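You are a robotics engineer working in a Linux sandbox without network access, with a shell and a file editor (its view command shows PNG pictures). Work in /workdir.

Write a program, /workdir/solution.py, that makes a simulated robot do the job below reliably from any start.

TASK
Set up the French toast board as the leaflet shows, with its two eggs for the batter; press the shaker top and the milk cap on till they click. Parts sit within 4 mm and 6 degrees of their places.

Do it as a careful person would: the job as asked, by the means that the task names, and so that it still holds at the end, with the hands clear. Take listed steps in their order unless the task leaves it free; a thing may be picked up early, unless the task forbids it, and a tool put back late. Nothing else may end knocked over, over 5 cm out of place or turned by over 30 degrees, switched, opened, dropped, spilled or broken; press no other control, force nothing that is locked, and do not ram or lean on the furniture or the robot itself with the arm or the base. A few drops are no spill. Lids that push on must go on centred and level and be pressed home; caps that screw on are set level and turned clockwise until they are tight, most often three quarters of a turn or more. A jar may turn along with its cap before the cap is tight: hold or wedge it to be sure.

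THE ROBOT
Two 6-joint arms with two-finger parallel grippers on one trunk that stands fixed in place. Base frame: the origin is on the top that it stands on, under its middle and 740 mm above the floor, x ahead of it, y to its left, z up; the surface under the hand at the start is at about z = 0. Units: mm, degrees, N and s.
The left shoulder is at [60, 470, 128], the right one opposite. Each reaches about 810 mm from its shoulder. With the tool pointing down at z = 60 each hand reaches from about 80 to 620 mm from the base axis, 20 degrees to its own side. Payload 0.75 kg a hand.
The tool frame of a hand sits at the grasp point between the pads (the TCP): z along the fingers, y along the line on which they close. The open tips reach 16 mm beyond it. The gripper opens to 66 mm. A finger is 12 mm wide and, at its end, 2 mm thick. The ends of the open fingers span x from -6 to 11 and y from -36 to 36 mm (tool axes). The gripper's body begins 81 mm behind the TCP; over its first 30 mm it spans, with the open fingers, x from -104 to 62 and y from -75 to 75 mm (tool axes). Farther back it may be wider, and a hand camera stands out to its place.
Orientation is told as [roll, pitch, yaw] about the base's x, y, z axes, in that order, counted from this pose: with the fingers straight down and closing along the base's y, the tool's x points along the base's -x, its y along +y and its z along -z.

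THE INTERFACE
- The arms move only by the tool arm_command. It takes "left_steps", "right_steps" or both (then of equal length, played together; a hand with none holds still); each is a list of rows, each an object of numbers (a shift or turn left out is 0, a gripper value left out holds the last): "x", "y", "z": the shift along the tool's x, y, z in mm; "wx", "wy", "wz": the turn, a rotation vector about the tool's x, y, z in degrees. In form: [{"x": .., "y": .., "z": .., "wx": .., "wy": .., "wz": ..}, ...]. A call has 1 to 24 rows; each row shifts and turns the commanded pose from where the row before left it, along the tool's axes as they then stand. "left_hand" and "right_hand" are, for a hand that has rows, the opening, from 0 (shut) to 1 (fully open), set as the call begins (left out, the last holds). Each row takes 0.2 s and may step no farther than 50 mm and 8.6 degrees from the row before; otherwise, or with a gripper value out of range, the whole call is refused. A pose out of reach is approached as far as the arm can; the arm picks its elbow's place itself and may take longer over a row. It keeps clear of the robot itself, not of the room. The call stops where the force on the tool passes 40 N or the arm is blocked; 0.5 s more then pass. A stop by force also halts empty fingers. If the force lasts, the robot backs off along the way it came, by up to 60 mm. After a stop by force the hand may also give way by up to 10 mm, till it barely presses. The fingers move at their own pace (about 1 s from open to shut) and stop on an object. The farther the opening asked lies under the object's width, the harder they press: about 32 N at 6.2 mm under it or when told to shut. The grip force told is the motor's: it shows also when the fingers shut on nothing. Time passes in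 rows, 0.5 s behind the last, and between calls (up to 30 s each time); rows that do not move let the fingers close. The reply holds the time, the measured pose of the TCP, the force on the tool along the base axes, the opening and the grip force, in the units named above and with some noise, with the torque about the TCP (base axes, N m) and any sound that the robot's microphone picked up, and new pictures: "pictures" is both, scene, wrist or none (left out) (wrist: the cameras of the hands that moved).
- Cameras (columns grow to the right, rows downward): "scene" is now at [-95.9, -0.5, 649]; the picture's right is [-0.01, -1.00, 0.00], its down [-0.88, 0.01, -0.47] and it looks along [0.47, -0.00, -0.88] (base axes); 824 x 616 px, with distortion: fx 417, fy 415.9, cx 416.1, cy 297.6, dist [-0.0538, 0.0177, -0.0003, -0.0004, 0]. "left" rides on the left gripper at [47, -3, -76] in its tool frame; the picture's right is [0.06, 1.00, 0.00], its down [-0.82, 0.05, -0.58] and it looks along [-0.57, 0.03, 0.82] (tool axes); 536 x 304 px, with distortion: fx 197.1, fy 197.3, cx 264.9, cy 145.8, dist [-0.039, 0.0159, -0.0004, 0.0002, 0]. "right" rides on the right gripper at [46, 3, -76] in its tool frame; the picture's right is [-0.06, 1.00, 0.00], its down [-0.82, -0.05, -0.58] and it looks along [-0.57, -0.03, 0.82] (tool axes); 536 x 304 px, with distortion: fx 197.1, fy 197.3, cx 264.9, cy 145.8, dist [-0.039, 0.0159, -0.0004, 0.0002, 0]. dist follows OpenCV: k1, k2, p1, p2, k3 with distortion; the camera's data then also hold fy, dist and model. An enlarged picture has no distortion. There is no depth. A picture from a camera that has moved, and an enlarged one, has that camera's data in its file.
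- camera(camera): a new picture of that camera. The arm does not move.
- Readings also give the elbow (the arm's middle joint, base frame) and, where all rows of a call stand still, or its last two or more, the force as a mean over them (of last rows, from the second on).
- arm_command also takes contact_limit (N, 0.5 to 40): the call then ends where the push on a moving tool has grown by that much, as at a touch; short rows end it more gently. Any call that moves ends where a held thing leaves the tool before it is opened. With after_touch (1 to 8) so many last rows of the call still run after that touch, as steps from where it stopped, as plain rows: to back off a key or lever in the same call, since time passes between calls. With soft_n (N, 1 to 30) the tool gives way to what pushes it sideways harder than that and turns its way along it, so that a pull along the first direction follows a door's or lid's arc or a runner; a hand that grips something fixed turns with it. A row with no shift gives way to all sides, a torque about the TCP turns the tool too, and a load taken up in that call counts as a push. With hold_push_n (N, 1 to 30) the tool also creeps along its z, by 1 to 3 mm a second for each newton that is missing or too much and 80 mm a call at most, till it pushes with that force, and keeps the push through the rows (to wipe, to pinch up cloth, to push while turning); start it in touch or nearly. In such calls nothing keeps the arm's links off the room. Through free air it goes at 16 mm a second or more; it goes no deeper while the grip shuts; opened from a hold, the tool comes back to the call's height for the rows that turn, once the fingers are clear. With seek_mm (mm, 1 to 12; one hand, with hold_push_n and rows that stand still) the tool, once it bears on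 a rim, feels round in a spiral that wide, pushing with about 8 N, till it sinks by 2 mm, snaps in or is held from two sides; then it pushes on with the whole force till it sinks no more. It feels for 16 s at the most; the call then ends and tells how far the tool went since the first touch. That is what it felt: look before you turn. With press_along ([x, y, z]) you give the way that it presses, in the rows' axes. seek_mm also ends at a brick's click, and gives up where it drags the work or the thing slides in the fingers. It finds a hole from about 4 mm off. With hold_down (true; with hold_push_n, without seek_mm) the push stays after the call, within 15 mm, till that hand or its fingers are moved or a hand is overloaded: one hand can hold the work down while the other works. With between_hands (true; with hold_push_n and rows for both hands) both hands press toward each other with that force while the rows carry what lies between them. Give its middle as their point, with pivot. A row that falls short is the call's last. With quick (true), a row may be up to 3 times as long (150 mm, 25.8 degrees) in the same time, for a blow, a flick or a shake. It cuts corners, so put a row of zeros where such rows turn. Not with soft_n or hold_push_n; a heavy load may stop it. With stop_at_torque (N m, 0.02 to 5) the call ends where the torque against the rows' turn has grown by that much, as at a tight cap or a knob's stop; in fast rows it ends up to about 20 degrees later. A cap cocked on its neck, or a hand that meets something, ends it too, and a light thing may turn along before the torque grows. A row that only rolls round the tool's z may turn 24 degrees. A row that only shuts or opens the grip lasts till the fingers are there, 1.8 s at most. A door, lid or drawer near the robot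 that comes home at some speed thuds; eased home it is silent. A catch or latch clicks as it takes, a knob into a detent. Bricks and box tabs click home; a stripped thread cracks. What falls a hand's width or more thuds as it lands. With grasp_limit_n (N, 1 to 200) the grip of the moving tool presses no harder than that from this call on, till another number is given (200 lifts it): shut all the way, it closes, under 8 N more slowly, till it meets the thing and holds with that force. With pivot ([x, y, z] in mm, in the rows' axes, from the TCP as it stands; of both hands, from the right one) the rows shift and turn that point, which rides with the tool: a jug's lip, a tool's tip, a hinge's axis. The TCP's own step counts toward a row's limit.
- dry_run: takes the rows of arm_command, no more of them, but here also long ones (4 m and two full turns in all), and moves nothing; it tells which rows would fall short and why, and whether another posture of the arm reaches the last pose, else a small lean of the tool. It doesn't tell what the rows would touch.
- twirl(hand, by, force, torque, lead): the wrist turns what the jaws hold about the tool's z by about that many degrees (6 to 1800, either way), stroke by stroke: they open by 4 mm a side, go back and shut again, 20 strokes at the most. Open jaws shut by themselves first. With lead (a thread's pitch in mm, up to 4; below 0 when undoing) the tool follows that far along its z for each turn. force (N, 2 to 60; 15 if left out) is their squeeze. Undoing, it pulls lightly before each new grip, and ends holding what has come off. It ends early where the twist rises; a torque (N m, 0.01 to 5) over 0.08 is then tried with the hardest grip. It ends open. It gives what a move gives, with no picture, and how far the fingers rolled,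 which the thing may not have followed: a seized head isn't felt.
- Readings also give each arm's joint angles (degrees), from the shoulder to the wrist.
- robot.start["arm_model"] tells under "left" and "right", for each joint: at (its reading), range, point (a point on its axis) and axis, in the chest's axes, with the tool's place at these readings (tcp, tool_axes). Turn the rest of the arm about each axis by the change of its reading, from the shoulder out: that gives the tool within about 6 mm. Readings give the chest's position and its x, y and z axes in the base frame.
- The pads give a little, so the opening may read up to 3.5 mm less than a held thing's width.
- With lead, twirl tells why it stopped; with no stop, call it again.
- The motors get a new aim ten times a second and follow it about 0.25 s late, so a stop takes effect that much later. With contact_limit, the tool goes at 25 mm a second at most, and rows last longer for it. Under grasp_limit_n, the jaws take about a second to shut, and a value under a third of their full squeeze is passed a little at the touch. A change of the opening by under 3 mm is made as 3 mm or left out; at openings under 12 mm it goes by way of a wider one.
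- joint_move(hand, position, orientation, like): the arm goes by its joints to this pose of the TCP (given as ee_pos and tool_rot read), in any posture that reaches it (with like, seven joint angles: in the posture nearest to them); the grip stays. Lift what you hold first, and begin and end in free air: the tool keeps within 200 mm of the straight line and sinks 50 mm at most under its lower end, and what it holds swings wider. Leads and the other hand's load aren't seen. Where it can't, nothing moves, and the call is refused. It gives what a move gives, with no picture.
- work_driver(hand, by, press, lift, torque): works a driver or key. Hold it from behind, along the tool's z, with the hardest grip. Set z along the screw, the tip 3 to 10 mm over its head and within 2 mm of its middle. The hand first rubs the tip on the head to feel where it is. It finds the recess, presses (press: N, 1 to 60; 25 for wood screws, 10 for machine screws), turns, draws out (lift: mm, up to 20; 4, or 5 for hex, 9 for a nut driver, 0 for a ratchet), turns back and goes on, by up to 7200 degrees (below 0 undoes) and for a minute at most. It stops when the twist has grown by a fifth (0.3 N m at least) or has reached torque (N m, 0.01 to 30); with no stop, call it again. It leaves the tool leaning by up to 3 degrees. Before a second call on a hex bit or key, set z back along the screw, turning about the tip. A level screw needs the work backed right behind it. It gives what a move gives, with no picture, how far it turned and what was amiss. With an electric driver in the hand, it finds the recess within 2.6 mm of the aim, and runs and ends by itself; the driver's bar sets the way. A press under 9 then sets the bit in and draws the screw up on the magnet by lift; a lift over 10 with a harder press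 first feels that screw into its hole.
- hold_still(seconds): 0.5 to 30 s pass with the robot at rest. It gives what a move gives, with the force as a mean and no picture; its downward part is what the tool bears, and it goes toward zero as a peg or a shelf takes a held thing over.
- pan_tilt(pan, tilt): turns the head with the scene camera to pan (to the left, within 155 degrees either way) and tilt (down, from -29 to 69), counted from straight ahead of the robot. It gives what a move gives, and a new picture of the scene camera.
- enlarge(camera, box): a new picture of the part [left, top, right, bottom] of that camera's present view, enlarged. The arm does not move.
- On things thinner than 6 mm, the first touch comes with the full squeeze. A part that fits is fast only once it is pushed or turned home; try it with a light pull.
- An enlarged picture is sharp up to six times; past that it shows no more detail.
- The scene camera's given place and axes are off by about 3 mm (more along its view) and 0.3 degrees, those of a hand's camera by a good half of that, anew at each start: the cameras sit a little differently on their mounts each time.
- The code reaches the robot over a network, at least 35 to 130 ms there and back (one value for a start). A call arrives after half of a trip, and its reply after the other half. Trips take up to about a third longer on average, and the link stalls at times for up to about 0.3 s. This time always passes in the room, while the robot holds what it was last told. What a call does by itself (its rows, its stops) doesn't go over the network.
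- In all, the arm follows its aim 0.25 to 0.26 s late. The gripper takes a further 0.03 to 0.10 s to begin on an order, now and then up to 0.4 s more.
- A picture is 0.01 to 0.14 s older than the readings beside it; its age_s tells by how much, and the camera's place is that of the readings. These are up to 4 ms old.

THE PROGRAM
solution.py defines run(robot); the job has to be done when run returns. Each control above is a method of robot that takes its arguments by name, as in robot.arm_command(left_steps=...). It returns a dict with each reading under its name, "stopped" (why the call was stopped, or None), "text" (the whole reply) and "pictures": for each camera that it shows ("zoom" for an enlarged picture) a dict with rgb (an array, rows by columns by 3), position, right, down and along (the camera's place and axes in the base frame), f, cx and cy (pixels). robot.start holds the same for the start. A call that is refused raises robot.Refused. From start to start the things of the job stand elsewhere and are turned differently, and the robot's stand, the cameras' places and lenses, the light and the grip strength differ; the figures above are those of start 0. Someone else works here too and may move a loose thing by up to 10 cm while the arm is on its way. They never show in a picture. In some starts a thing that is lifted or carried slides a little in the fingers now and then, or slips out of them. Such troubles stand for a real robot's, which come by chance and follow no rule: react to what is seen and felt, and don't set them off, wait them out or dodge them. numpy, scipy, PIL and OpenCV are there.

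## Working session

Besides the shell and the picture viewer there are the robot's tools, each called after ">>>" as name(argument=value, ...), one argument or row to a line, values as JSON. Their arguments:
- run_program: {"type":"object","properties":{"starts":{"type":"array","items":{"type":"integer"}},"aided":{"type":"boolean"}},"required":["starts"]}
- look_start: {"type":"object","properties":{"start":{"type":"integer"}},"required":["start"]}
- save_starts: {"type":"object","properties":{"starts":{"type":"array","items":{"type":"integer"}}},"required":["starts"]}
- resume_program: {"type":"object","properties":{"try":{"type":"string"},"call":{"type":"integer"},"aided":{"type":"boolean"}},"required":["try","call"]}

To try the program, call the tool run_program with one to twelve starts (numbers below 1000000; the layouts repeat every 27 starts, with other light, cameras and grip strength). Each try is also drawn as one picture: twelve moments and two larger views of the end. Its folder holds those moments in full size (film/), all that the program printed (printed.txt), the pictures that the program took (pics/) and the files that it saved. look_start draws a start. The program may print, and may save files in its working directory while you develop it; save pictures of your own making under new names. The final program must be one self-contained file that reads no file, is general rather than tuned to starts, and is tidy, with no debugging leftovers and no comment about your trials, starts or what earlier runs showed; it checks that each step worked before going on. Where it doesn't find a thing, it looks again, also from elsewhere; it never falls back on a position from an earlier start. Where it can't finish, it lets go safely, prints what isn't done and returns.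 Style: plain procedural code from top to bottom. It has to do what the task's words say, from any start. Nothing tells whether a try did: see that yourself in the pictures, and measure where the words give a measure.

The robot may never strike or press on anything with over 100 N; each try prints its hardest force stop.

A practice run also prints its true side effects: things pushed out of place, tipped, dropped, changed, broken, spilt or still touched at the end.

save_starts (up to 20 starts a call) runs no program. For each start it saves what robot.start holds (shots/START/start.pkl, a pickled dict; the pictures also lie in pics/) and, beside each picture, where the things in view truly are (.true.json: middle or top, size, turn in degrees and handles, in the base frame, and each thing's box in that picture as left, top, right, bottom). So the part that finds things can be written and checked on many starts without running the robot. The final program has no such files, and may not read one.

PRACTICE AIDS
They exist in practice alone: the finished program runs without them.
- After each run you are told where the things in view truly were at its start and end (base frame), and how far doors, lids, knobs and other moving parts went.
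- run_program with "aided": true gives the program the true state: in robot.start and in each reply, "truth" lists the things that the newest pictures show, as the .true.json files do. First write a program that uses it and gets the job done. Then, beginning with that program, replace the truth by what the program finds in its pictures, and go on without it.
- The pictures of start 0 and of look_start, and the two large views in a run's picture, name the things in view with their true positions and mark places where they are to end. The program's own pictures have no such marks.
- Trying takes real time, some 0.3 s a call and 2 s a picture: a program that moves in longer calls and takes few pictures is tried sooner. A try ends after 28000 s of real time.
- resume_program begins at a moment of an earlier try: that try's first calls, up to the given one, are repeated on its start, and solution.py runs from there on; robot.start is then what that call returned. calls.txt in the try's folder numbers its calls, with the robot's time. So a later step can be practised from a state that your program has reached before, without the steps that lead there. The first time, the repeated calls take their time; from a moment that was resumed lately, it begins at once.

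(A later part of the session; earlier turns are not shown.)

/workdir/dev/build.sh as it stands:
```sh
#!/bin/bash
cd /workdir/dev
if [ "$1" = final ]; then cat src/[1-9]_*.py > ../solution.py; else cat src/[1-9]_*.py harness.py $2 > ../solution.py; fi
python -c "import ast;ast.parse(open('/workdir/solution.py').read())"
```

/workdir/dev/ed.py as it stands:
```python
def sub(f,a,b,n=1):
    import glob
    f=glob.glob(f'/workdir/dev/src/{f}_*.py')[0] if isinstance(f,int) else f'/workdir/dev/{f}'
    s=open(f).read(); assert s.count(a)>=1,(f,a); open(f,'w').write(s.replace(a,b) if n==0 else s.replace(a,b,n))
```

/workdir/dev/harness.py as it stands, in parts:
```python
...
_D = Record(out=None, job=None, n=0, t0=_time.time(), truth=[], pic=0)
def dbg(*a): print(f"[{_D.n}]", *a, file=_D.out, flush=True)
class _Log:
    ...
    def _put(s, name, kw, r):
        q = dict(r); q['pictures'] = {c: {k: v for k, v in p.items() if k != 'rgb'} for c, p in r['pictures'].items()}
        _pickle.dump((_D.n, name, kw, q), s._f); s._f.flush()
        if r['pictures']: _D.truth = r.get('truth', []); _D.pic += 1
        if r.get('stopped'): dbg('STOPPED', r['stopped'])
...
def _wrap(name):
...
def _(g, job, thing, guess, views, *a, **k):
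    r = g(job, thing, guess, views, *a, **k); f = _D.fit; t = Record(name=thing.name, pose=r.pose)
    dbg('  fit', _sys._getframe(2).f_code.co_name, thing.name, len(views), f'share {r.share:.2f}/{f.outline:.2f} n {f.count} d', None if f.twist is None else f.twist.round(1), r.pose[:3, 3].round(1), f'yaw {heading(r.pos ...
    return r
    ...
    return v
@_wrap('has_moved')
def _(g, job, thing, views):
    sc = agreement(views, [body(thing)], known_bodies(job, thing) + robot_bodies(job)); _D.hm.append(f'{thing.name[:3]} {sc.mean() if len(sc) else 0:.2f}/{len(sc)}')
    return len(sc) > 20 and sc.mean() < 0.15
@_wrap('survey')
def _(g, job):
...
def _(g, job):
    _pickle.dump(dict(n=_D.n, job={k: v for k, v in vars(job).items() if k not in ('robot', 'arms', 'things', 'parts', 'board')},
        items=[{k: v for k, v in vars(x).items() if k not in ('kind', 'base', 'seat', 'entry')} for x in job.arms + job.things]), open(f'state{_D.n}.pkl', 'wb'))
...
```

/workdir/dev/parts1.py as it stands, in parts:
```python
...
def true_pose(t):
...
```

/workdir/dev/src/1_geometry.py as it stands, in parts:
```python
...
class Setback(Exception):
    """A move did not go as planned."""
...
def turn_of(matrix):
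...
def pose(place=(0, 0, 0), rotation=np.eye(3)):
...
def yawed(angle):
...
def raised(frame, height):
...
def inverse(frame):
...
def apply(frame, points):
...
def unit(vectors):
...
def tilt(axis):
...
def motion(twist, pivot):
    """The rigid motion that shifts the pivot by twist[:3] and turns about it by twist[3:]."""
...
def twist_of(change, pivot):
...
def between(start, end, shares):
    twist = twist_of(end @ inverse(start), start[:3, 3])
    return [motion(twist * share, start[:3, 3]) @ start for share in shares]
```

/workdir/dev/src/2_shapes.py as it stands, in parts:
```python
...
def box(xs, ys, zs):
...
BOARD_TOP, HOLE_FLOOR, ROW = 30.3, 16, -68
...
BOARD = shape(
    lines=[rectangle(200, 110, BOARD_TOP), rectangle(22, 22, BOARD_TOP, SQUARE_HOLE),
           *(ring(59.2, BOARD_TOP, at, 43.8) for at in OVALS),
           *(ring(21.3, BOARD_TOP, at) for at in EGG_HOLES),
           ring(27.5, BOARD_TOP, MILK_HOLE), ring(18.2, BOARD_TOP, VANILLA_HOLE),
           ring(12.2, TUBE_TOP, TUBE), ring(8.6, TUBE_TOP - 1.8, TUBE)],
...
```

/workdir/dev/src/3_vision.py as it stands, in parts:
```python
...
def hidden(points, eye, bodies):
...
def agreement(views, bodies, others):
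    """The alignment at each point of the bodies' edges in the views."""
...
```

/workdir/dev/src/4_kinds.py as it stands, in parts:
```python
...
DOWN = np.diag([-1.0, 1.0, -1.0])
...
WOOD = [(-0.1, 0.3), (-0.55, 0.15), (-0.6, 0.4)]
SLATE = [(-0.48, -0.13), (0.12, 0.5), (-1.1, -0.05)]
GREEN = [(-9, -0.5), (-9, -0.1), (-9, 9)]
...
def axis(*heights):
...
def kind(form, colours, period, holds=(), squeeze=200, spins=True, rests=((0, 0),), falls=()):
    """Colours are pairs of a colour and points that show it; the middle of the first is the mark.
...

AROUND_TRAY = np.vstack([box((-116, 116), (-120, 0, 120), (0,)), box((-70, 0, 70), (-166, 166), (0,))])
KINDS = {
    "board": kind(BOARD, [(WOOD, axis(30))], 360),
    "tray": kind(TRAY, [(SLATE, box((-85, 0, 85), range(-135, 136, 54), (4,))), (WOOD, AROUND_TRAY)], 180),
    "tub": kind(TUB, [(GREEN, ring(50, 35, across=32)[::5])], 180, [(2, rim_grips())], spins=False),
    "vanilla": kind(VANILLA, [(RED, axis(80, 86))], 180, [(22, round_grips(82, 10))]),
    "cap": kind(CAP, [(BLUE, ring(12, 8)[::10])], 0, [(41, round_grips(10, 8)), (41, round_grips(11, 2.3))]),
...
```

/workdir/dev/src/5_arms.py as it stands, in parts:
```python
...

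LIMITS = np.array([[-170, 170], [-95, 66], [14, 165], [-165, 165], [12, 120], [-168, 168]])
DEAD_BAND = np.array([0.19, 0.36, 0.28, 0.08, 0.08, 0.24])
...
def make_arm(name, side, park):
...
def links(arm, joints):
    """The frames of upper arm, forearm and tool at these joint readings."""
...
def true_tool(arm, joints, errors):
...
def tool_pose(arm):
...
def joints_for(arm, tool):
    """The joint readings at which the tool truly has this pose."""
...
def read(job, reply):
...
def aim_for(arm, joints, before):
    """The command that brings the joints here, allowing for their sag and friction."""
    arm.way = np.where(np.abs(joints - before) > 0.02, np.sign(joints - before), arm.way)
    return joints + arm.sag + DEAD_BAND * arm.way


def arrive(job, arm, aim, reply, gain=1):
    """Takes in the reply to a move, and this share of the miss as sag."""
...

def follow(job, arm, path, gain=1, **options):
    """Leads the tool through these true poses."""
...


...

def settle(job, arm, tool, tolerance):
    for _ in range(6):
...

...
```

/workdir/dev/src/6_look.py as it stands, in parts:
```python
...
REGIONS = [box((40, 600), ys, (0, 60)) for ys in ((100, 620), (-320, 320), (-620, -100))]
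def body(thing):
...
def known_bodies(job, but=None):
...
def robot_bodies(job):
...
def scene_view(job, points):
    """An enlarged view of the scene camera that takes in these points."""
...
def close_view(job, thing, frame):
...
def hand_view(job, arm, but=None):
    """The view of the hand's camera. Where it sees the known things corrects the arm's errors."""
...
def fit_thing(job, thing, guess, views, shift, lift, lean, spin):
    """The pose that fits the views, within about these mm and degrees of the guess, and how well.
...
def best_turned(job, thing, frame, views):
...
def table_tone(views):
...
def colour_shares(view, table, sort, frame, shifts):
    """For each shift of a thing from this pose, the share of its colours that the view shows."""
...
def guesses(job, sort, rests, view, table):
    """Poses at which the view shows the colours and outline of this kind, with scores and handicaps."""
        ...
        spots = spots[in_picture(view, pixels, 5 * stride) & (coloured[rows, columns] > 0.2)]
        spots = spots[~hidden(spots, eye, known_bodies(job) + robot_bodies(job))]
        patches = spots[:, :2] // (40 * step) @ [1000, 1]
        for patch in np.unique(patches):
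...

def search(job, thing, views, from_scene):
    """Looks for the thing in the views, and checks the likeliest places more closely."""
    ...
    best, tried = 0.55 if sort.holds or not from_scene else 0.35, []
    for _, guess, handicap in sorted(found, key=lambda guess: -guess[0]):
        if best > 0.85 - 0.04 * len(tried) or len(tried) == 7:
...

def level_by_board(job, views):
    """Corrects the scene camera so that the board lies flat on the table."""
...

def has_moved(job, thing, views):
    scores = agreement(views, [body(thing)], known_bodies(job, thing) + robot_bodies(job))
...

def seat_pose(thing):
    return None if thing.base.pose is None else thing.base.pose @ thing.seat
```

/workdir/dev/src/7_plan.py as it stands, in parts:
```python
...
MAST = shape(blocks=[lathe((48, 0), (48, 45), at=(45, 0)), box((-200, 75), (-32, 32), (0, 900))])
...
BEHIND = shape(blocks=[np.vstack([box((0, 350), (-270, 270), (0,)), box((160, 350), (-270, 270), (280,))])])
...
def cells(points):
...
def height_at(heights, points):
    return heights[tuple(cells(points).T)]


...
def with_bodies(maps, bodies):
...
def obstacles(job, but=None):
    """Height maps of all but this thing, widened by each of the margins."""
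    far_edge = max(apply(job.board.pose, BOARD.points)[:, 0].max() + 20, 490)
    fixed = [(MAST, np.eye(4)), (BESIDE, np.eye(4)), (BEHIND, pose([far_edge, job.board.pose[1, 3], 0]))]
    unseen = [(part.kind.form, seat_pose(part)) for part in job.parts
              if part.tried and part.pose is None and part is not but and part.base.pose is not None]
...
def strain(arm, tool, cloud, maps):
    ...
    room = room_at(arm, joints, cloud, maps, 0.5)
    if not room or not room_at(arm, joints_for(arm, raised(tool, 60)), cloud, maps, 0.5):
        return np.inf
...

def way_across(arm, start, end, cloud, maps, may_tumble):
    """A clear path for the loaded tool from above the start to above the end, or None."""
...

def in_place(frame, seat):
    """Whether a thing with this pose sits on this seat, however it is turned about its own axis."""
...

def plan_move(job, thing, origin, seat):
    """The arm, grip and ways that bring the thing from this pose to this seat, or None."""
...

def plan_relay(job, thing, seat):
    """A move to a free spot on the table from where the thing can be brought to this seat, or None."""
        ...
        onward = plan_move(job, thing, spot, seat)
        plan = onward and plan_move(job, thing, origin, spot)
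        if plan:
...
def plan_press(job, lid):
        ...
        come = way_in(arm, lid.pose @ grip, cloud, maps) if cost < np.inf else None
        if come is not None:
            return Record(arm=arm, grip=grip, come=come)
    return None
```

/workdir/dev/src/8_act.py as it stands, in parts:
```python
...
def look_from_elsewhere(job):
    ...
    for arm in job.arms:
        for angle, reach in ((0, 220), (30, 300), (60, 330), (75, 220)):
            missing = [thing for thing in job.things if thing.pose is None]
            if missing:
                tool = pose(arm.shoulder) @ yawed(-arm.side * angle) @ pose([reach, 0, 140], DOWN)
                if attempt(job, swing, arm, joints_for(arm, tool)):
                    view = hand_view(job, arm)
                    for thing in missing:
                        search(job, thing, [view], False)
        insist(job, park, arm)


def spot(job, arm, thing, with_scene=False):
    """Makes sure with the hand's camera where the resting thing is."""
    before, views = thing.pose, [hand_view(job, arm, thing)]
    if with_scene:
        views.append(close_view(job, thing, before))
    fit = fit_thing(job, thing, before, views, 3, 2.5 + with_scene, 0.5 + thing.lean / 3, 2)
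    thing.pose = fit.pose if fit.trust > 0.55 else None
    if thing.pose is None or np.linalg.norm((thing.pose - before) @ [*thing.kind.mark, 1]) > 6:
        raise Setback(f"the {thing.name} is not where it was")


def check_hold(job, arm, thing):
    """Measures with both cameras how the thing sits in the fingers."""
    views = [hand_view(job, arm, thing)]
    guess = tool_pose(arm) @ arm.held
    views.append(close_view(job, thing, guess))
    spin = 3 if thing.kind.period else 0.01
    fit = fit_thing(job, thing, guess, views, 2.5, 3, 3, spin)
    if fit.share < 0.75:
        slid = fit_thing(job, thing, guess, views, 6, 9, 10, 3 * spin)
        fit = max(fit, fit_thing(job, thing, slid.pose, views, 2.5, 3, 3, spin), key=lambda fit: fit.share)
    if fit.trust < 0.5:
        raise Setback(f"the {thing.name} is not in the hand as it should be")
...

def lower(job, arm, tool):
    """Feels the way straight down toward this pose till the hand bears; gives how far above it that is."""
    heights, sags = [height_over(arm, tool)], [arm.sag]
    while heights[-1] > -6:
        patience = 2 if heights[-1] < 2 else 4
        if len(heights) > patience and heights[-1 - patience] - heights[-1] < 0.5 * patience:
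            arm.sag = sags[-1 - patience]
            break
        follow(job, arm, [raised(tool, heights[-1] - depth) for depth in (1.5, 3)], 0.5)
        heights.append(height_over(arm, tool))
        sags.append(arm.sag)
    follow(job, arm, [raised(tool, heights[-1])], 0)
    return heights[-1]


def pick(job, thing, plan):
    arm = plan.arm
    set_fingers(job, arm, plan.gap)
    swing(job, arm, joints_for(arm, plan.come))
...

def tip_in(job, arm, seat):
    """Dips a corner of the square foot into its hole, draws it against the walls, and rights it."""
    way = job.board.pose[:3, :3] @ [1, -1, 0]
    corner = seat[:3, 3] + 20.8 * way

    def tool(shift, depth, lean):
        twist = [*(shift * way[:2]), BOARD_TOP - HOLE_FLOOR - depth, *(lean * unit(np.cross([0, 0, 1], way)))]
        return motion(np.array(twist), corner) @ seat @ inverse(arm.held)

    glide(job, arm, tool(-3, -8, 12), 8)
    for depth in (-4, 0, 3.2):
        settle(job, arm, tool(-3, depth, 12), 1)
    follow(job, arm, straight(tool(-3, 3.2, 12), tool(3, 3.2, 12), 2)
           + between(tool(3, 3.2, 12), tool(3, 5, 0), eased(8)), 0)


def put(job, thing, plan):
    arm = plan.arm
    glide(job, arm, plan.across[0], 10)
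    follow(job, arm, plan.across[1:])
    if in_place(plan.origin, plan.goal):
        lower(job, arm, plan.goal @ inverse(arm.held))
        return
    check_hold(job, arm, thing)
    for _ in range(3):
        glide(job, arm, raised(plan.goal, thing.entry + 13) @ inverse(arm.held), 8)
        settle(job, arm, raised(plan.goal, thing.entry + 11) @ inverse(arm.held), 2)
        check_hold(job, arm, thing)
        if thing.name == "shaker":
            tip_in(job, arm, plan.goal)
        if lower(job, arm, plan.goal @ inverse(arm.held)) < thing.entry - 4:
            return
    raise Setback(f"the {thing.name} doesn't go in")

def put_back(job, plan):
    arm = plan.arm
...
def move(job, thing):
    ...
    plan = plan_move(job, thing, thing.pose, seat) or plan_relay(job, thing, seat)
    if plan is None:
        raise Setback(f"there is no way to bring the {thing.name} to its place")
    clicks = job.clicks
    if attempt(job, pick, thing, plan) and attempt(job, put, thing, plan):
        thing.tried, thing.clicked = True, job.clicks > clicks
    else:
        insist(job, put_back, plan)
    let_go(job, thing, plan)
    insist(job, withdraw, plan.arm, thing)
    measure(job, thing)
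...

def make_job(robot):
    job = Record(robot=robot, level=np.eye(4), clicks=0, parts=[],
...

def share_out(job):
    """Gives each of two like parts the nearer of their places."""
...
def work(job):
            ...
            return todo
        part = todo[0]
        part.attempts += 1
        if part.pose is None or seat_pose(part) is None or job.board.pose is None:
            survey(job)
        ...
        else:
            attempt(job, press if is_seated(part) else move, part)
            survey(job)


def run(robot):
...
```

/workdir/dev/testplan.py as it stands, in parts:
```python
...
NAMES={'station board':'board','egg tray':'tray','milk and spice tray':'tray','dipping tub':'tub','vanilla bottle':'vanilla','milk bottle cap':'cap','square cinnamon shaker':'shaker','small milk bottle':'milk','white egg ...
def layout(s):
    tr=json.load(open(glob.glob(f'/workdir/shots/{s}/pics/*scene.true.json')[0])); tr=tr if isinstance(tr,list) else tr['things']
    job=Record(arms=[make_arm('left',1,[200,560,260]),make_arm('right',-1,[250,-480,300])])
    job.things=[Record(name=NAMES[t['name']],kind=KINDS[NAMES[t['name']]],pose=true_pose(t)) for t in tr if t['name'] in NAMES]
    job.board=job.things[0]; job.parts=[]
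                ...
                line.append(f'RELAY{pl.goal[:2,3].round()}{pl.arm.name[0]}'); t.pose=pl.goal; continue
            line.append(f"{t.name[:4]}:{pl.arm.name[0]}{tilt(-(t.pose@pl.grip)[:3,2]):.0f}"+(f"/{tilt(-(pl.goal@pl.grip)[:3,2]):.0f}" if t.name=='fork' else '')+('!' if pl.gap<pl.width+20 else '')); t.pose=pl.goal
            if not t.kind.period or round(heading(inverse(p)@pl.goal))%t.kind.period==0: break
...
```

View /workdir/dev/a.png

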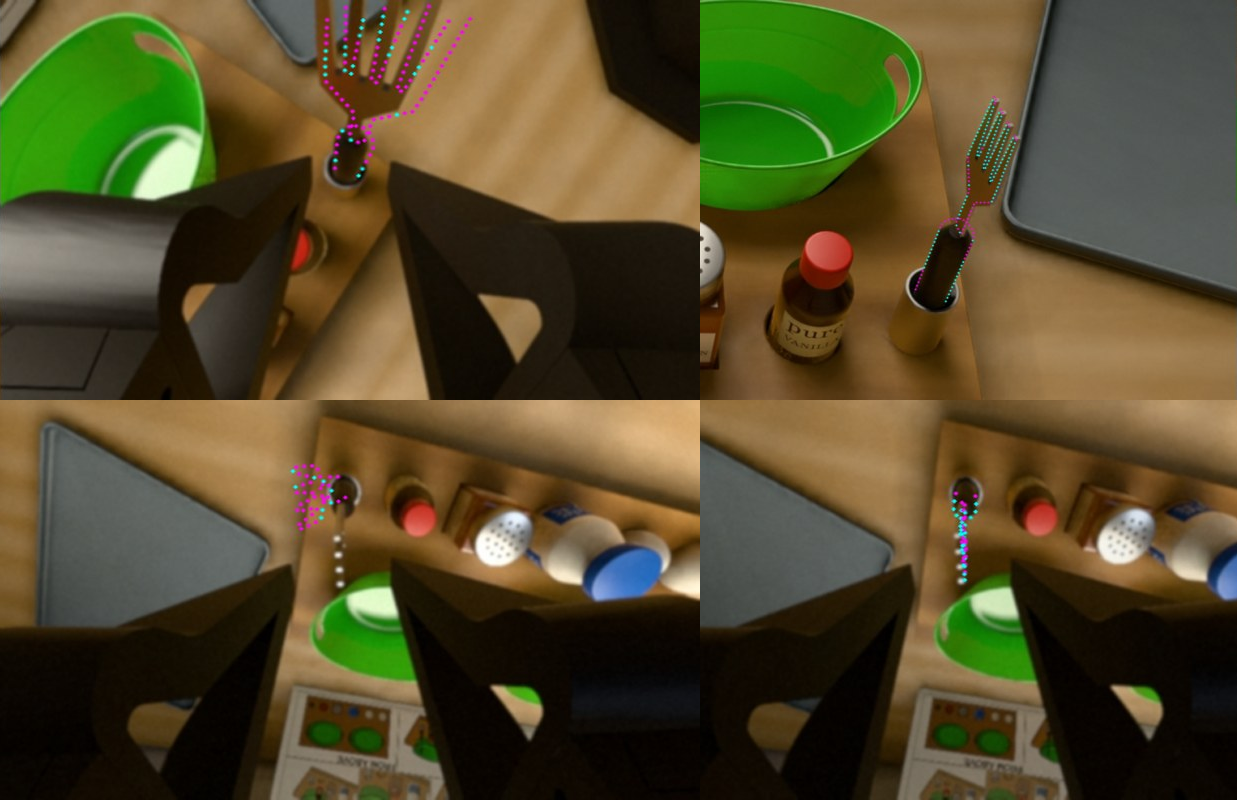

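```bash
cd /workdir/dev; cat > e.py <<'EOF'
from ed import sub
import re,glob
def between_marks(f,a,b,new):
    f=glob.glob(f'/workdir/dev/src/{f}_*.py')[0]; s=open(f).read(); i=s.index(a); j=s.index(b,i) if b else len(s)
    open(f,'w').write(s[:i]+new+s[j:])
# ---- kinds
sub(4,'''SLATE = [''','''COOL = [(-9, -0.1), (-9, 9), (-9, 9)]
SLATE = [''')
sub(4,'''AROUND_TRAY = np.vstack([box((-116, 116), (-120, 0, 120), (0,)), box((-70, 0, 70), (-166, 166), (0,))])
''','''def along_tray(out):
    sides, ends = box((-104 - out, 104 + out), range(-135, 136, 45), (2,)), box(range(-80, 81, 40), (-154 - out, 154 + out), (2,))
    return np.vstack([sides, ends])


''')
sub(4,'''(WOOD, AROUND_TRAY)], 180),''','''(COOL, along_tray(-12)),
                        (WOOD, along_tray(14))], 180),''')
# ---- arms
sub(5,'[14, 165]','[24, 165]')
sub(5,'''    return joints + arm.sag + DEAD_BAND * arm.way
''','''    return np.maximum(joints + arm.sag + DEAD_BAND * arm.way, LIMITS[:, 0] - 8)
''')
between_marks(5,'def follow(','def settle(','''def rows_through(arm, aims):
    """The rows that take the command through these joint angles."""
    tools, rows = [links(arm, aim)[2] for aim in (arm.aim, *aims)], []
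    for start, end in zip(tools, tools[1:]):
        rows.append(dict(zip(("x", "y", "z", "wx", "wy", "wz"), twist_of(inverse(start) @ end, np.zeros(3)).tolist())))
    return rows


def follow(job, arm, path, gain=1, **options):
    """Leads the tool through these true poses."""
    path = list(path)
    while path:
        aims, before = [arm.aim], arm.joints
        while path and len(aims) < 20:
            joints = joints_for(arm, path.pop(0))
            aim, before = aim_for(arm, joints, before), joints
            pieces = int(span(links(arm, aims[-1])[2], links(arm, aim)[2]) / 40) + 1
            aims += list(np.linspace(aims[-1], aim, pieces + 1)[1:])
        reply = job.robot.arm_command(**{f"{arm.name}_steps": rows_through(arm, aims[1:])}, **options)
        arrive(job, arm, aim, reply, gain)
    return reply


def in_reach(job, arm, tool):
    """Asks the robot whether the arm can swing to above this pose and go down to it."""
    above, *below = (joints_for(arm, raised(tool, height)) for height in (50, 25, -1))
    rows = rows_through(arm, [*np.linspace(arm.aim, above, 14)[1:], *below])
    return "fall short" not in job.robot.dry_run(**{f"{arm.name}_steps": rows})["text"]


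def glide(job, arm, tool, stride=18, **options):
    return follow(job, arm, paced([tool_pose(arm), tool], stride), **options)


''')
sub(1,'''    return [motion(twist * share, start[:3, 3]) @ start for share in shares]
''','''    return [motion(twist * share, start[:3, 3]) @ start for share in shares]


def span(start, end):
    """How far apart two poses are, with a degree counted as 5 mm."""
    return max(np.linalg.norm((end - start)[:3, 3]), 5 * np.linalg.norm(turn_of(inverse(start) @ end)))


def milestones(frames):
    return np.cumsum([0, *(span(start, end) + 1e-6 for start, end in zip(frames, frames[1:]))])


def eased(steps):
    return (1 - np.cos(np.linspace(0, np.pi, int(steps) + 3)[1:])) / 2


def paced(frames, stride=18):
    """Poses about a stride apart along this line of poses, which start and stop gently."""
    marks = milestones(frames)
    places = np.interp(eased(marks[-1] / stride) * marks[-1], marks, range(len(marks)))
    legs = np.minimum(places.astype(int), len(frames) - 2)
    return [between(frames[leg], frames[leg + 1], [place - leg])[0] for leg, place in zip(legs, places)]
''')
# ---- look
sub(6,'''        spots = spots[~hidden(spots, eye, known_bodies(job) + robot_bodies(job))]
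''','''        if sort.holds:
            spots = spots[~hidden(spots, eye, known_bodies(job) + robot_bodies(job))]
''')
between_marks(6,'def search(','def level_by_board(','''def refine(job, thing, guess, views, lean):
    """Fits the thing to close views, at whatever turn about its own axis."""
    lift, spin = (1.5 + lean / 3, 6) if thing.kind.holds else (0.3, 1.5)
    fit = fit_thing(job, thing, guess, views, 4, lift, lean, spin)
    if fit.trust < 0.25:
        return fit
    guess = best_turned(job, thing, fit.pose, views) if thing.kind.holds else fit.pose
    return fit_thing(job, thing, guess, views, 2.5, lift / 2, lean, spin / 2)


def search(job, thing, views, from_scene):
    """Looks for the thing in the views, and checks the likeliest places more closely."""
    sort, table = thing.kind, table_tone(views)
    rests = [*sort.rests, *((lean, 0) for lean in sort.falls if thing.lean > 1)]
    found = sorted((guess for view in views for guess in guesses(job, sort, rests, view, table)), key=lambda guess: -guess[0])
    best, tried = 0.55 if sort.holds else 0.3, []
    for score, guess, handicap in found:
        if best > 0.85 - 0.04 * len(tried) or len(tried) == 7:
            break
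        if any((np.abs(guess - other)[:3] < [0.3, 0.3, 0.3, 5]).all() for other in tried):
            continue
        tried.append(guess)
        close = [close_view(job, thing, guess), *(thing.glimpses if from_scene else views)]
        fit = refine(job, thing, guess, close, thing.lean)
        best_view = close[0] if from_scene else views[0]
        shown, whole = (len(agreement([best_view], [(sort.form, fit.pose)], others))
                        for others in (known_bodies(job, thing) + robot_bodies(job), ()))
        colours = colour_shares(best_view, table, sort, fit.pose, np.zeros((1, 3)))[0]
        worth = fit.share + (colours - 0.8) * len(sort.colours) / 3 - handicap / 2
        if shown > 0.4 * whole and worth > best:
            best, thing.pose = worth, fit.pose


'''.replace('for score, guess','for _, guess'))
between_marks(6,'def has_moved(','def seat_pose(','''def likeness(job, thing, views):
    """How well the views agree with the thing's pose: 1 if they don't show it, 0 if it has none."""
    if thing.pose is None:
        return 0
    scores = agreement(views, [body(thing)], known_bodies(job, thing) + robot_bodies(job))
    return scores.mean() if len(scores) > 20 else 1


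def recheck(job, thing, views):
    """If the thing has moved, fits it anew at its seat or near where it was, or else forgets its pose."""
    before, like = thing.pose, likeness(job, thing, views)
    sure, possible = (0.55, 0.3) if thing.kind.holds else (0.7, 0.7)
    for guess, lean in ((seat_pose(thing) if thing.tried else None, 1), (before, thing.lean)):
        if guess is not None and like < sure:
            fit = refine(job, thing, guess, [close_view(job, thing, guess), *thing.glimpses], lean)
            thing.pose = fit.pose
            if fit.trust > 0.6 and likeness(job, thing, views) > possible:
                thing.lean = lean
                return
    thing.pose = before if like > possible else None


def survey(job):
    """Checks with the scene camera that all things are where they were, and finds those that aren't."""
    views = [scene_view(job, region) for region in REGIONS]
    for things in ([job.board], job.trays, job.parts, job.trays):
        for thing in things:
            recheck(job, thing, views)
        for thing in sorted(things, key=lambda thing: list(KINDS).index(thing.name)):
            if thing.pose is None:
                search(job, thing, views, True)
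                if thing is job.board and thing.pose is not None:
                    level_by_board(job, views)
            thing.glimpses = []


''')
sub('harness.py','''@_wrap('has_moved')
def _(g, job, thing, views):
    sc = agreement(views, [body(thing)], known_bodies(job, thing) + robot_bodies(job)); _D.hm.append(f'{thing.name[:3]} {sc.mean() if len(sc) else 0:.2f}/{len(sc)}')
    return len(sc) > 20 and sc.mean() < 0.15
''','''@_wrap('likeness')
def _(g, job, thing, views):
    r = g(job, thing, views); _D.hm.append(f'{thing.name[:3]} {r:.2f}'); return r
@_wrap('in_reach')
def _(g, job, arm, tool):
    r = g(job, arm, tool)
    if not r: dbg('  unreachable', arm.name, tool[:3, 3].round(), joints_for(arm, tool).round())
    return r
''')
sub('harness.py',"for k, v in p.items() if k != 'rgb'} for c, p in r['pictures'].items()}","for k, v in p.items() if k != 'rgb'} for c, p in r.get('pictures', {}).items()}")
sub('harness.py',"if r['pictures']: _D.truth","if r.get('pictures'): _D.truth")
sub('harness.py',"('robot', 'arms', 'things', 'parts', 'board')","('robot', 'arms', 'things', 'parts', 'board', 'trays')")
sub('harness.py',"_sys._getframe(2).f_code.co_name, thing.name, len(views)","_sys._getframe(3 if _sys._getframe(2).f_code.co_name == 'refine' else 2).f_code.co_name, thing.name, len(views)")
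# ---- plan
sub(7,'''    far_edge = max(apply(job.board.pose, BOARD.points)[:, 0].max() + 20, 490)
    fixed = [(MAST, np.eye(4)), (BESIDE, np.eye(4)), (BEHIND, pose([far_edge, job.board.pose[1, 3], 0]))]
''','''    corners = np.zeros((1, 3)) if job.board.pose is None else apply(job.board.pose, BOARD.lines[0])
    behind = pose([max(corners[:, 0].max() + 20, 490), corners[:, 1].mean(), 0])
    fixed = [(MAST, np.eye(4)), (BESIDE, np.eye(4)), (BEHIND, behind)]
''')
sub(7,'''    return heights[tuple(cells(points).T)]
''','''    return heights[tuple(np.moveaxis(cells(points), -1, 0))]
''')
sub(7,'''    if not room or not room_at(''','''    if not room or joints[2] < 32 or not room_at(''')
between_marks(7,'def way_across(','def in_place(','''def level_ways(arm, start, end, may_tumble):
    """Lines of poses from start to end: straight, bowed to either side, and by the joints."""
    shares = np.linspace(0, 1, 36)
    line, side = between(start, end, shares), unit(np.cross([0, 0, 1], (end - start)[:3, 3]))
    ways = [line]
    for bow, phases in product((40, -40, 90, -90, 160, -160), (shares, shares ** 2, (1 - shares) ** 2)):
        ways.append([pose(side * bow * np.sin(np.pi * phase)) @ tool for phase, tool in zip(phases, line)])
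    if may_tumble:
        path = np.linspace(*(joints_for(arm, raised(tool, 40)) for tool in (start, end)), len(shares))
        ways.append([raised(true_tool(arm, joints, arm.errors), -40) for joints in path])
    return ways


def lifted(way, cloud, maps):
    """The line of poses, raised no more than it takes for the hand and its load to pass over things."""
    points = np.array([apply(tool, np.vstack([cloud, BODY_WIRE])) for tool in way])
    marks = milestones(way)
    near, wide = ((height_at(heights, points) + 16 - points[..., 2]).max(1) for heights in maps[1:])
    needs = np.maximum(np.where(np.minimum(marks, marks[-1] - marks) < 25, near, wide), 20)
    lifts = (needs - 0.8 * np.maximum(np.abs(marks - marks[:, None]) - 15, 0)).max(1)
    return [raised(tool, lift) for tool, lift in zip(way, lifts)]


def way_across(arm, start, end, cloud, maps, may_tumble):
    """A clear path for the loaded tool from above the start to above the end, or None. It keeps low."""
    def exposure(way):
        frames = [start, *way, end]
        return np.diff(milestones(frames)) @ [(apply(tool, cloud)[:, 2].min() + 20) ** 2 for tool in frames[1:]]

    for way in sorted((lifted(way, cloud, maps) for way in level_ways(arm, start, end, may_tumble)), key=exposure):
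        joints = np.array([joints_for(arm, tool) for tool in way])
        if np.abs(np.diff(joints, axis=0)).max() < 25 and all(room_at(arm, angles, cloud, maps, 10) >= 2 for angles in joints):
            return [way[0], *paced(way)]
    return None


def move_options(job, thing, origin, seat, grips, cloud, maps):
    """The arms, grips and turns at the seat that can be had, the easiest and best turned first."""
    sort, options = thing.kind, []
    for arm in job.arms:
        strains = {}
        for grip in grips:
            start = origin @ grip
            first = strain(arm, start, cloud, maps) + 4 * sum(span(start, tool) < 100 for tool in thing.failures)
            for yaw in range(0, 360, 15 if sort.spins else sort.period) if first < np.inf else ():
                end = seat @ yawed(yaw) @ grip
                key = (end.round(1) + 0).tobytes()
                if key not in strains:
                    strains[key] = strain(arm, end, cloud, maps)
                wrong = min(yaw % sort.period, -yaw % sort.period) if sort.period else 0
                swept = np.abs(joints_for(arm, end) - joints_for(arm, start))[3:].max()
                options.append((first + strains[key] + swept / 100 + 8 * (wrong > 0) + wrong / 5, arm, grip, yaw))
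    return [option[1:] for option in sorted(options, key=lambda option: option[0]) if option[0] < np.inf]


def tipped(job, seat, shift, depth, lean):
    """A square foot over this seat, leaning on one corner, which is so far shifted and sunk into the hole."""
    way = job.board.pose[:3, :3] @ [1, -1, 0]
    twist = [*(shift * way[:2]), BOARD_TOP - HOLE_FLOOR - depth, *(lean * unit(np.cross([0, 0, 1], way)))]
    return motion(np.array(twist), seat[:3, 3] + 20.8 * way) @ seat


''')
between_marks(7,'def plan_move(','def plan_relay(','''def plan_move(job, thing, origin, seat, final=True):
    """The arm, grip and ways that bring the thing from this pose to this seat, or None."""
    form, maps = thing.kind.form, obstacles(job, thing)
    crowded = with_bodies(maps, [(form, origin)])
    load = wire([solid.points for solid in form.solids] + [form.points], 8)
    tips = final and thing.name == "shaker"
    for (width, grips), spare in product(thing.kind.holds, (22, 11)):
        gap = min(max(width, 10) + spare, 66)
        cloud, comes, tries = hand_wire(gap, (gap + width) / 2, width), {}, 0
        for arm, grip, yaw in move_options(job, thing, origin, seat, grips, cloud, maps):
            start, goal, key = origin @ grip, seat @ yawed(yaw), (arm.name, id(grip))
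            if key not in comes:
                comes[key] = way_in(arm, start, cloud, crowded) if in_reach(job, arm, start) else None
            if comes[key] is None or tips and strain(arm, tipped(job, goal, 0, 3, 12) @ grip, cloud, maps) == np.inf:
                continue
            if in_place(origin, seat):
                across = paced([raised(start, 2), raised(goal @ grip, 2)])
                across *= all(room_at(arm, joints_for(arm, tool), cloud, maps, 0) for tool in across)
            else:
                loaded = np.vstack([hand_wire(width), apply(inverse(grip), load)])
                across = way_across(arm, start, goal @ grip, loaded, maps, tilt(origin[:3, 2]) > 45)
            if across and way_out(arm, goal @ grip, cloud, maps, [(form, goal)]) and in_reach(job, arm, goal @ grip):
                return Record(arm=arm, grip=grip, width=width, gap=gap, origin=origin, goal=goal, come=comes[key],
                              across=across, tips=tips, entry=thing.entry if final else 8)
            tries += 1
            if tries == 60:
                break
    return None


''')
sub(7,'plan = onward and plan_move(job, thing, origin, spot)','plan = onward and plan_move(job, thing, origin, spot, False)')
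sub(7,'''        if come is not None:
            return Record(arm=arm, grip=grip, come=come)''','''        if come is not None and in_reach(job, arm, lid.pose @ grip):
            return Record(arm=arm, grip=grip, come=come)''')
# ---- act
sub(8,'''        for angle, reach in ((0, 220), (30, 300), (60, 330), (75, 220)):
            missing = [thing for thing in job.things if thing.pose is None]
            if missing:
                tool = pose(arm.shoulder) @ yawed(-arm.side * angle) @ pose([reach, 0, 140], DOWN)
                if attempt(job, swing, arm, joints_for(arm, tool)):
                    view = hand_view(job, arm)
                    for thing in missing:
                        search(job, thing, [view], False)
        insist(job, park, arm)
''','''        for angle, reach in ((0, 240), (30, 300), (60, 340), (75, 280)):
            missing = [thing for thing in job.things if thing.pose is None]
            tool = pose(arm.shoulder) @ yawed(-arm.side * angle) @ pose([reach, 0, 140], DOWN)
            if missing and can_swing(arm, tool, hand_wire(66), obstacles(job), 25):
                view = attempt(job, swing, arm, joints_for(arm, tool)) and hand_view(job, arm)
                insist(job, park, arm)
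                for thing in missing if view else ():
                    search(job, thing, [view], False)
''')
between_marks(8,'def spot(','def check_hold(','''def spot(job, arm, thing, with_scene=False):
    """Makes sure where the resting thing is, with the hand's camera and if need be the scene camera too."""
    before, views = thing.pose, [hand_view(job, arm, thing)]
    if with_scene:
        views.append(close_view(job, thing, before))
    fit = fit_thing(job, thing, before, views, 3, 2.5 + with_scene, 0.5 + thing.lean / 3, 2)
    if fit.trust > 0.55 and np.linalg.norm((fit.pose - before) @ [*thing.kind.mark, 1]) < 6:
        thing.pose = fit.pose
    elif not with_scene:
        spot(job, arm, thing, True)
    else:
        thing.pose = fit.pose if fit.trust > 0.55 else None
        raise Setback(f"the {thing.name} is not where it was")


''')
sub(8,'''    if fit.share < 0.75:
        slid = fit_thing(job, thing, guess, views, 6, 9, 10, 3 * spin)
        fit = max(fit, fit_thing(job, thing, slid.pose, views, 2.5, 3, 3, spin), key=lambda fit: fit.share)
''','''    if fit.share < 0.65:
        slid = fit_thing(job, thing, guess, views, 6, 9, 10, 3 * spin)
        slid = fit_thing(job, thing, slid.pose, views, 2.5, 3, 3, spin)
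        if slid.share > fit.share + 0.12:
            fit = slid
''')
between_marks(8,'def lower(','def pick(','''def lower(job, arm, tool):
    """Feels the way straight down toward this pose till the hand bears; gives how far above it that is."""
    heights, sags, forces = [height_over(arm, tool)], [arm.sag], []
    while heights[-1] > -6:
        reply = follow(job, arm, [raised(tool, heights[-1] - depth) for depth in (1.5, 3)], 0.5)
        heights.append(height_over(arm, tool))
        sags.append(arm.sag)
        forces.append(reply[f"{arm.name}_wrist_force"][2])
        patience = 2 if heights[-1] < 2 else 4
        stuck = len(heights) > patience and heights[-1 - patience] - heights[-1] < 0.5 * patience
        if stuck or heights[-1] < 2 and forces[-1] > np.median(forces[:3]) + 4.5:
            arm.sag = sags[-1 - (patience if stuck else 1)]
            break
    follow(job, arm, [raised(tool, heights[-1])], 0)
    return heights[-1]


''')
between_marks(8,'def tip_in(','def put_back(','''def tip_in(job, arm, seat):
    """Dips a corner of the square foot into its hole, draws it against the walls, and rights it."""
    def tool(shift, depth, lean):
        return tipped(job, seat, shift, depth, lean) @ inverse(arm.held)

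    glide(job, arm, tool(-3, -8, 12), 10)
    for depth in (-4, 0, 3.2):
        settle(job, arm, tool(-3, depth, 12), 1)
    follow(job, arm, paced([tool(-3, 3.2, 12), tool(3, 3.2, 12)], 2)
           + between(tool(3, 3.2, 12), tool(3, 5, 0), eased(8)), 0)


def put(job, thing, plan):
    arm = plan.arm
    glide(job, arm, plan.across[0], 10)
    follow(job, arm, plan.across[1:])
    if in_place(plan.origin, plan.goal):
        lower(job, arm, plan.goal @ inverse(arm.held))
        return
    check_hold(job, arm, thing)
    for _ in range(3):
        glide(job, arm, raised(plan.goal, plan.entry + 13) @ inverse(arm.held), 10)
        settle(job, arm, raised(plan.goal, plan.entry + 11) @ inverse(arm.held), 2)
        check_hold(job, arm, thing)
        if plan.tips:
            tip_in(job, arm, plan.goal)
        if lower(job, arm, plan.goal @ inverse(arm.held)) < plan.entry - 4:
            return
    raise Setback(f"the {thing.name} doesn't go in")


''')
sub(8,'''    if plan is None:
        raise Setback(f"there is no way to bring the {thing.name} to its place")
''','''    if plan is None:
        thing.pose = None
        raise Setback(f"there is no way to bring the {thing.name} to its place")
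''')
sub(8,'''    else:
        insist(job, put_back, plan)
''','''    else:
        thing.failures.append(plan.origin @ plan.grip)
        insist(job, put_back, plan)
''')
between_marks(8,'def make_job(','def share_out(','''def make_thing(name, **more):
    """Lean is how far its tilt is in doubt, glimpses are views of it from the hand that left it."""
    return Record(name=name, kind=KINDS[name], pose=None, lean=0.2, glimpses=[], tried=False, **more)


def make_job(robot):
    job = Record(robot=robot, level=np.eye(4), clicks=0, parts=[],
                 board=make_thing("board"), trays=[make_thing("tray"), make_thing("tray")],
                 arms=[make_arm("left", 1, [200, 560, 260]), make_arm("right", -1, [250, -480, 300])])
    for name, on, place, entry in LEAFLET:
        base = next(thing for thing in [job.board, *job.parts] if thing.name == on)
        job.parts.append(make_thing(name, base=base, seat=pose(place), entry=entry, clicked=False, attempts=0, failures=[]))
    job.things = [job.board, *job.trays, *job.parts]
    return job


''')
sub(8,'''        part = todo[0]
        part.attempts += 1
''','''        part = todo[0]
''')
sub(8,'''            attempt(job, press if is_seated(part) else move, part)
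            survey(job)
''','''            attempt(job, press if is_seated(part) else move, part)
            survey(job)
        part.attempts += 1
''')
sub('testplan.py',"kind=KINDS[NAMES[t['name']]],pose=true_pose(t))","kind=KINDS[NAMES[t['name']]],pose=true_pose(t),failures=[],entry=14)")
sub('testplan.py',"def layout(s):","def in_reach(*a): return True\ndef layout(s):")
sub('testplan.py',"""+('!' if pl.gap<pl.width+20 else ''))""","""+('!' if pl.gap<pl.width+20 else '')+f"^{max(apply(T@inverse(pl.grip),t.kind.form.points)[:,2].min() for T in pl.across):.0f}")""")
EOF
python e.py; ./build.sh; grep -n "straight(" src/*.py; (timeout 550 python testplan.py "range(0,27,2)" > /tmp/p0.txt 2>&1 & timeout 550 python testplan.py "range(1,27,2)" > /tmp/p1.txt 2>&1; wait); sort -n /tmp/p0.txt /tmp/p1.txt | sed -E 's/(tub|egg|milk|cap|shak|top|vani):/\1/g; s/(tub|egg|milk|cap|shak|top|vani)[lr][0-9]+\^/^/g'
```

```text
0 -172 ^47 ^47 ^46 ^46 ^110 ^143 ^110 ^111 ^110 fork:l31/62^85 fork:l12/12^32 8
1 -97 ^47 ^47 ^47 ^46 ^47 ^146 ^46 ^114 ^88 fork:l40/52!^120 fork:r0/0^32 8
2 172 ^47 ^47 ^46 ^46 ^110 ^146 ^110 ^114 ^110 fork:l40/52^92 fork:r32/32^32 fork:r32/32^32 8
3 -91 ^47 ^130 ^46 ^58 ^88 ^146 ^46 ^115 ^88 fork:l54/38^93 8
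4 -9 ^47 ^88 ^100 ^100 ^47 ^149 ^47 ^114 ^47 fork:l31/62^93 fork:l32/32^32 fork:l32/32^32 9
5 178 ^64 ^47 ^46 ^46 ^110 ^143 ^110 ^111 ^110 fork:l40/52^86 fork:l32/32^32 8
6 -89 ^47 ^55 ^47 ^55 ^46 ^146 ^46 ^116 ^85 fork:l52/38!^118 fork:r12/12^32 10
7 -4 ^52 ^47 ^110 ^110 ^47 ^146 ^47 ^115 ^47 fork:l31/62^85 fork:r45/45^32 fork:r32/32^32 9
8 -179 ^47 ^97 ^46 ^46 ^110 ^146 ^110 ^114 ^110 fork:l21/75!^89 fork:r32/32^32 8
9 -94 ^47 ^47 ^47 ^47 ^47 ^146 ^46 ^114 ^88 fork:l52/38!^119 fork:r0/0^32 8
10 -95 ^47 ^47 ^47 ^54 ^46 ^146 ^46 ^114 ^88 fork:l40/52^120 fork:r12/12^32 9
11 -90 ^47 ^47 ^47 ^48 ^84 ^146 ^46 ^114 ^85 fork:l54/38^90 9
12 -155 ^47 ^56 ^46 ^46 ^110 ^143 ^110 ^114 ^110 fork:l31/62^143 fork:l32/32^32 fork:l32/32^32 9
13 -91 ^47 ^57 ^47 ^54 ^46 ^146 ^46 ^114 ^46 fork:l40/52^118 fork:r12/12^32 9
14 -92 ^47 ^47 ^47 ^56 ^46 ^146 ^46 ^114 ^85 fork:l40/52!^120 fork:r0/0^32 9
15 -158 ^47 ^107 ^46 ^46 ^110 ^146 ^110 ^114 ^110 fork:l52/38^88 fork:r12/12^32 9
16 -15 ^47 ^76 ^110 ^109 ^47 ^146 ^47 topr32!^116 ^47 fork:l40/52^108 fork:l32/32^32 fork:l32/32^32 8
17 -93 ^48 ^47 ^47 ^52 ^47 ^146 ^46 ^114 ^88 fork:l54/38^88 10
18 96 ^47 ^49 ^46 ^46 ^46 ^146 RELAY[380.   0.]r ^47 ^148 ^96 fork:l47/45^88 11
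19 -90 ^47 ^47 ^46 ^78 ^88 ^146 ^88 ^116 ^88 fork:l52/38^118 fork:r12/12^32 9
20 0 ^79 ^47 ^109 eggl22!^110 ^47 ^149 ^47 ^111 ^47 RELAY[305.  80.]l fork:r15/75^108 fork:r22/22^32 13
21 -90 ^47 ^50 ^46 ^58 ^88 ^146 ^46 ^114 ^88 fork:l52/38^118 fork:r0/0^32 9
22 -91 ^47 ^51 ^46 ^59 ^88 ^146 ^46 ^114 ^88 fork:l52/38^118 fork:r0/0^32 8
23 -85 ^47 ^55 ^46 ^62 ^88 ^146 ^46 ^114 ^47 RELAY[180. -45.]l fork:r15/75^86 15
24 -94 ^47 ^114 ^47 ^50 ^47 ^146 ^46 ^114 ^88 fork:l52/38!^118 fork:r12/12^32 10
25 172 ^68 ^47 ^46 ^46 ^110 ^146 ^110 ^113 ^110 fork:l38/52^85 9
26 -91 ^47 ^65 ^46 ^58 ^46 ^146 ^46 ^114 ^84 fork:l52/38^118 fork:r12/12^32 10
```

```bash
cd /workdir; ls; ls dev dev/src; wc -l dev/src/*.py; cat dev/build.sh; ls runs | tail -30
```

```text
dev
pics
runs
shots
solution.py
start0
dev:
__pycache__
a.png
addtray.py
b.png
base.py
build.sh
bundle.pkl
bundle.py
bundle0.pkl
cols.py
diag.py
e.py
ed.py
errmodel.py
fitboard.py
grip0.py
harness.py
jointlog.py
models.py
part.sh
parts0.py
parts1.py
plot.py
probe_dry.py
rect.py
replay.py
restore.py
sheet.py
sheet0.png
sheet1.png
sheet2.png
show_b.py
src
src_v1
sum.sh
t.py
testfind.py
testplan.py
testsurvey.py
vis.py
wrist.pkl
wristfit.py
x_servo.py

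dev/src:
1_geometry.py
2_shapes.py
3_vision.py
4_kinds.py
5_arms.py
6_look.py
7_plan.py
8_act.py
  100 dev/src/1_geometry.py
   93 dev/src/2_shapes.py
  178 dev/src/3_vision.py
   92 dev/src/4_kinds.py
  151 dev/src/5_arms.py
  219 dev/src/6_look.py
  251 dev/src/7_plan.py
  332 dev/src/8_act.py
 1416 total
#!/bin/bash
cd /workdir/dev
if [ "$1" = final ]; then cat src/[1-9]_*.py > ../solution.py; else cat src/[1-9]_*.py harness.py $2 > ../solution.py; fi
python -c "import ast;ast.parse(open('/workdir/solution.py').read())"
008_start1
008_start6
009_start6
010_start3
010_start9
011_start3
011_start9
012_start9
013_start3
013_start9
014_start3
014_start9
015_start9
016_start9
017_start3
017_start9
018_start9
019_start13
019_start20
019_start3
019_start9
020_start0
020_start12
020_start13
020_start18
020_start20
020_start3
020_start7
020_start9
021_start1
```

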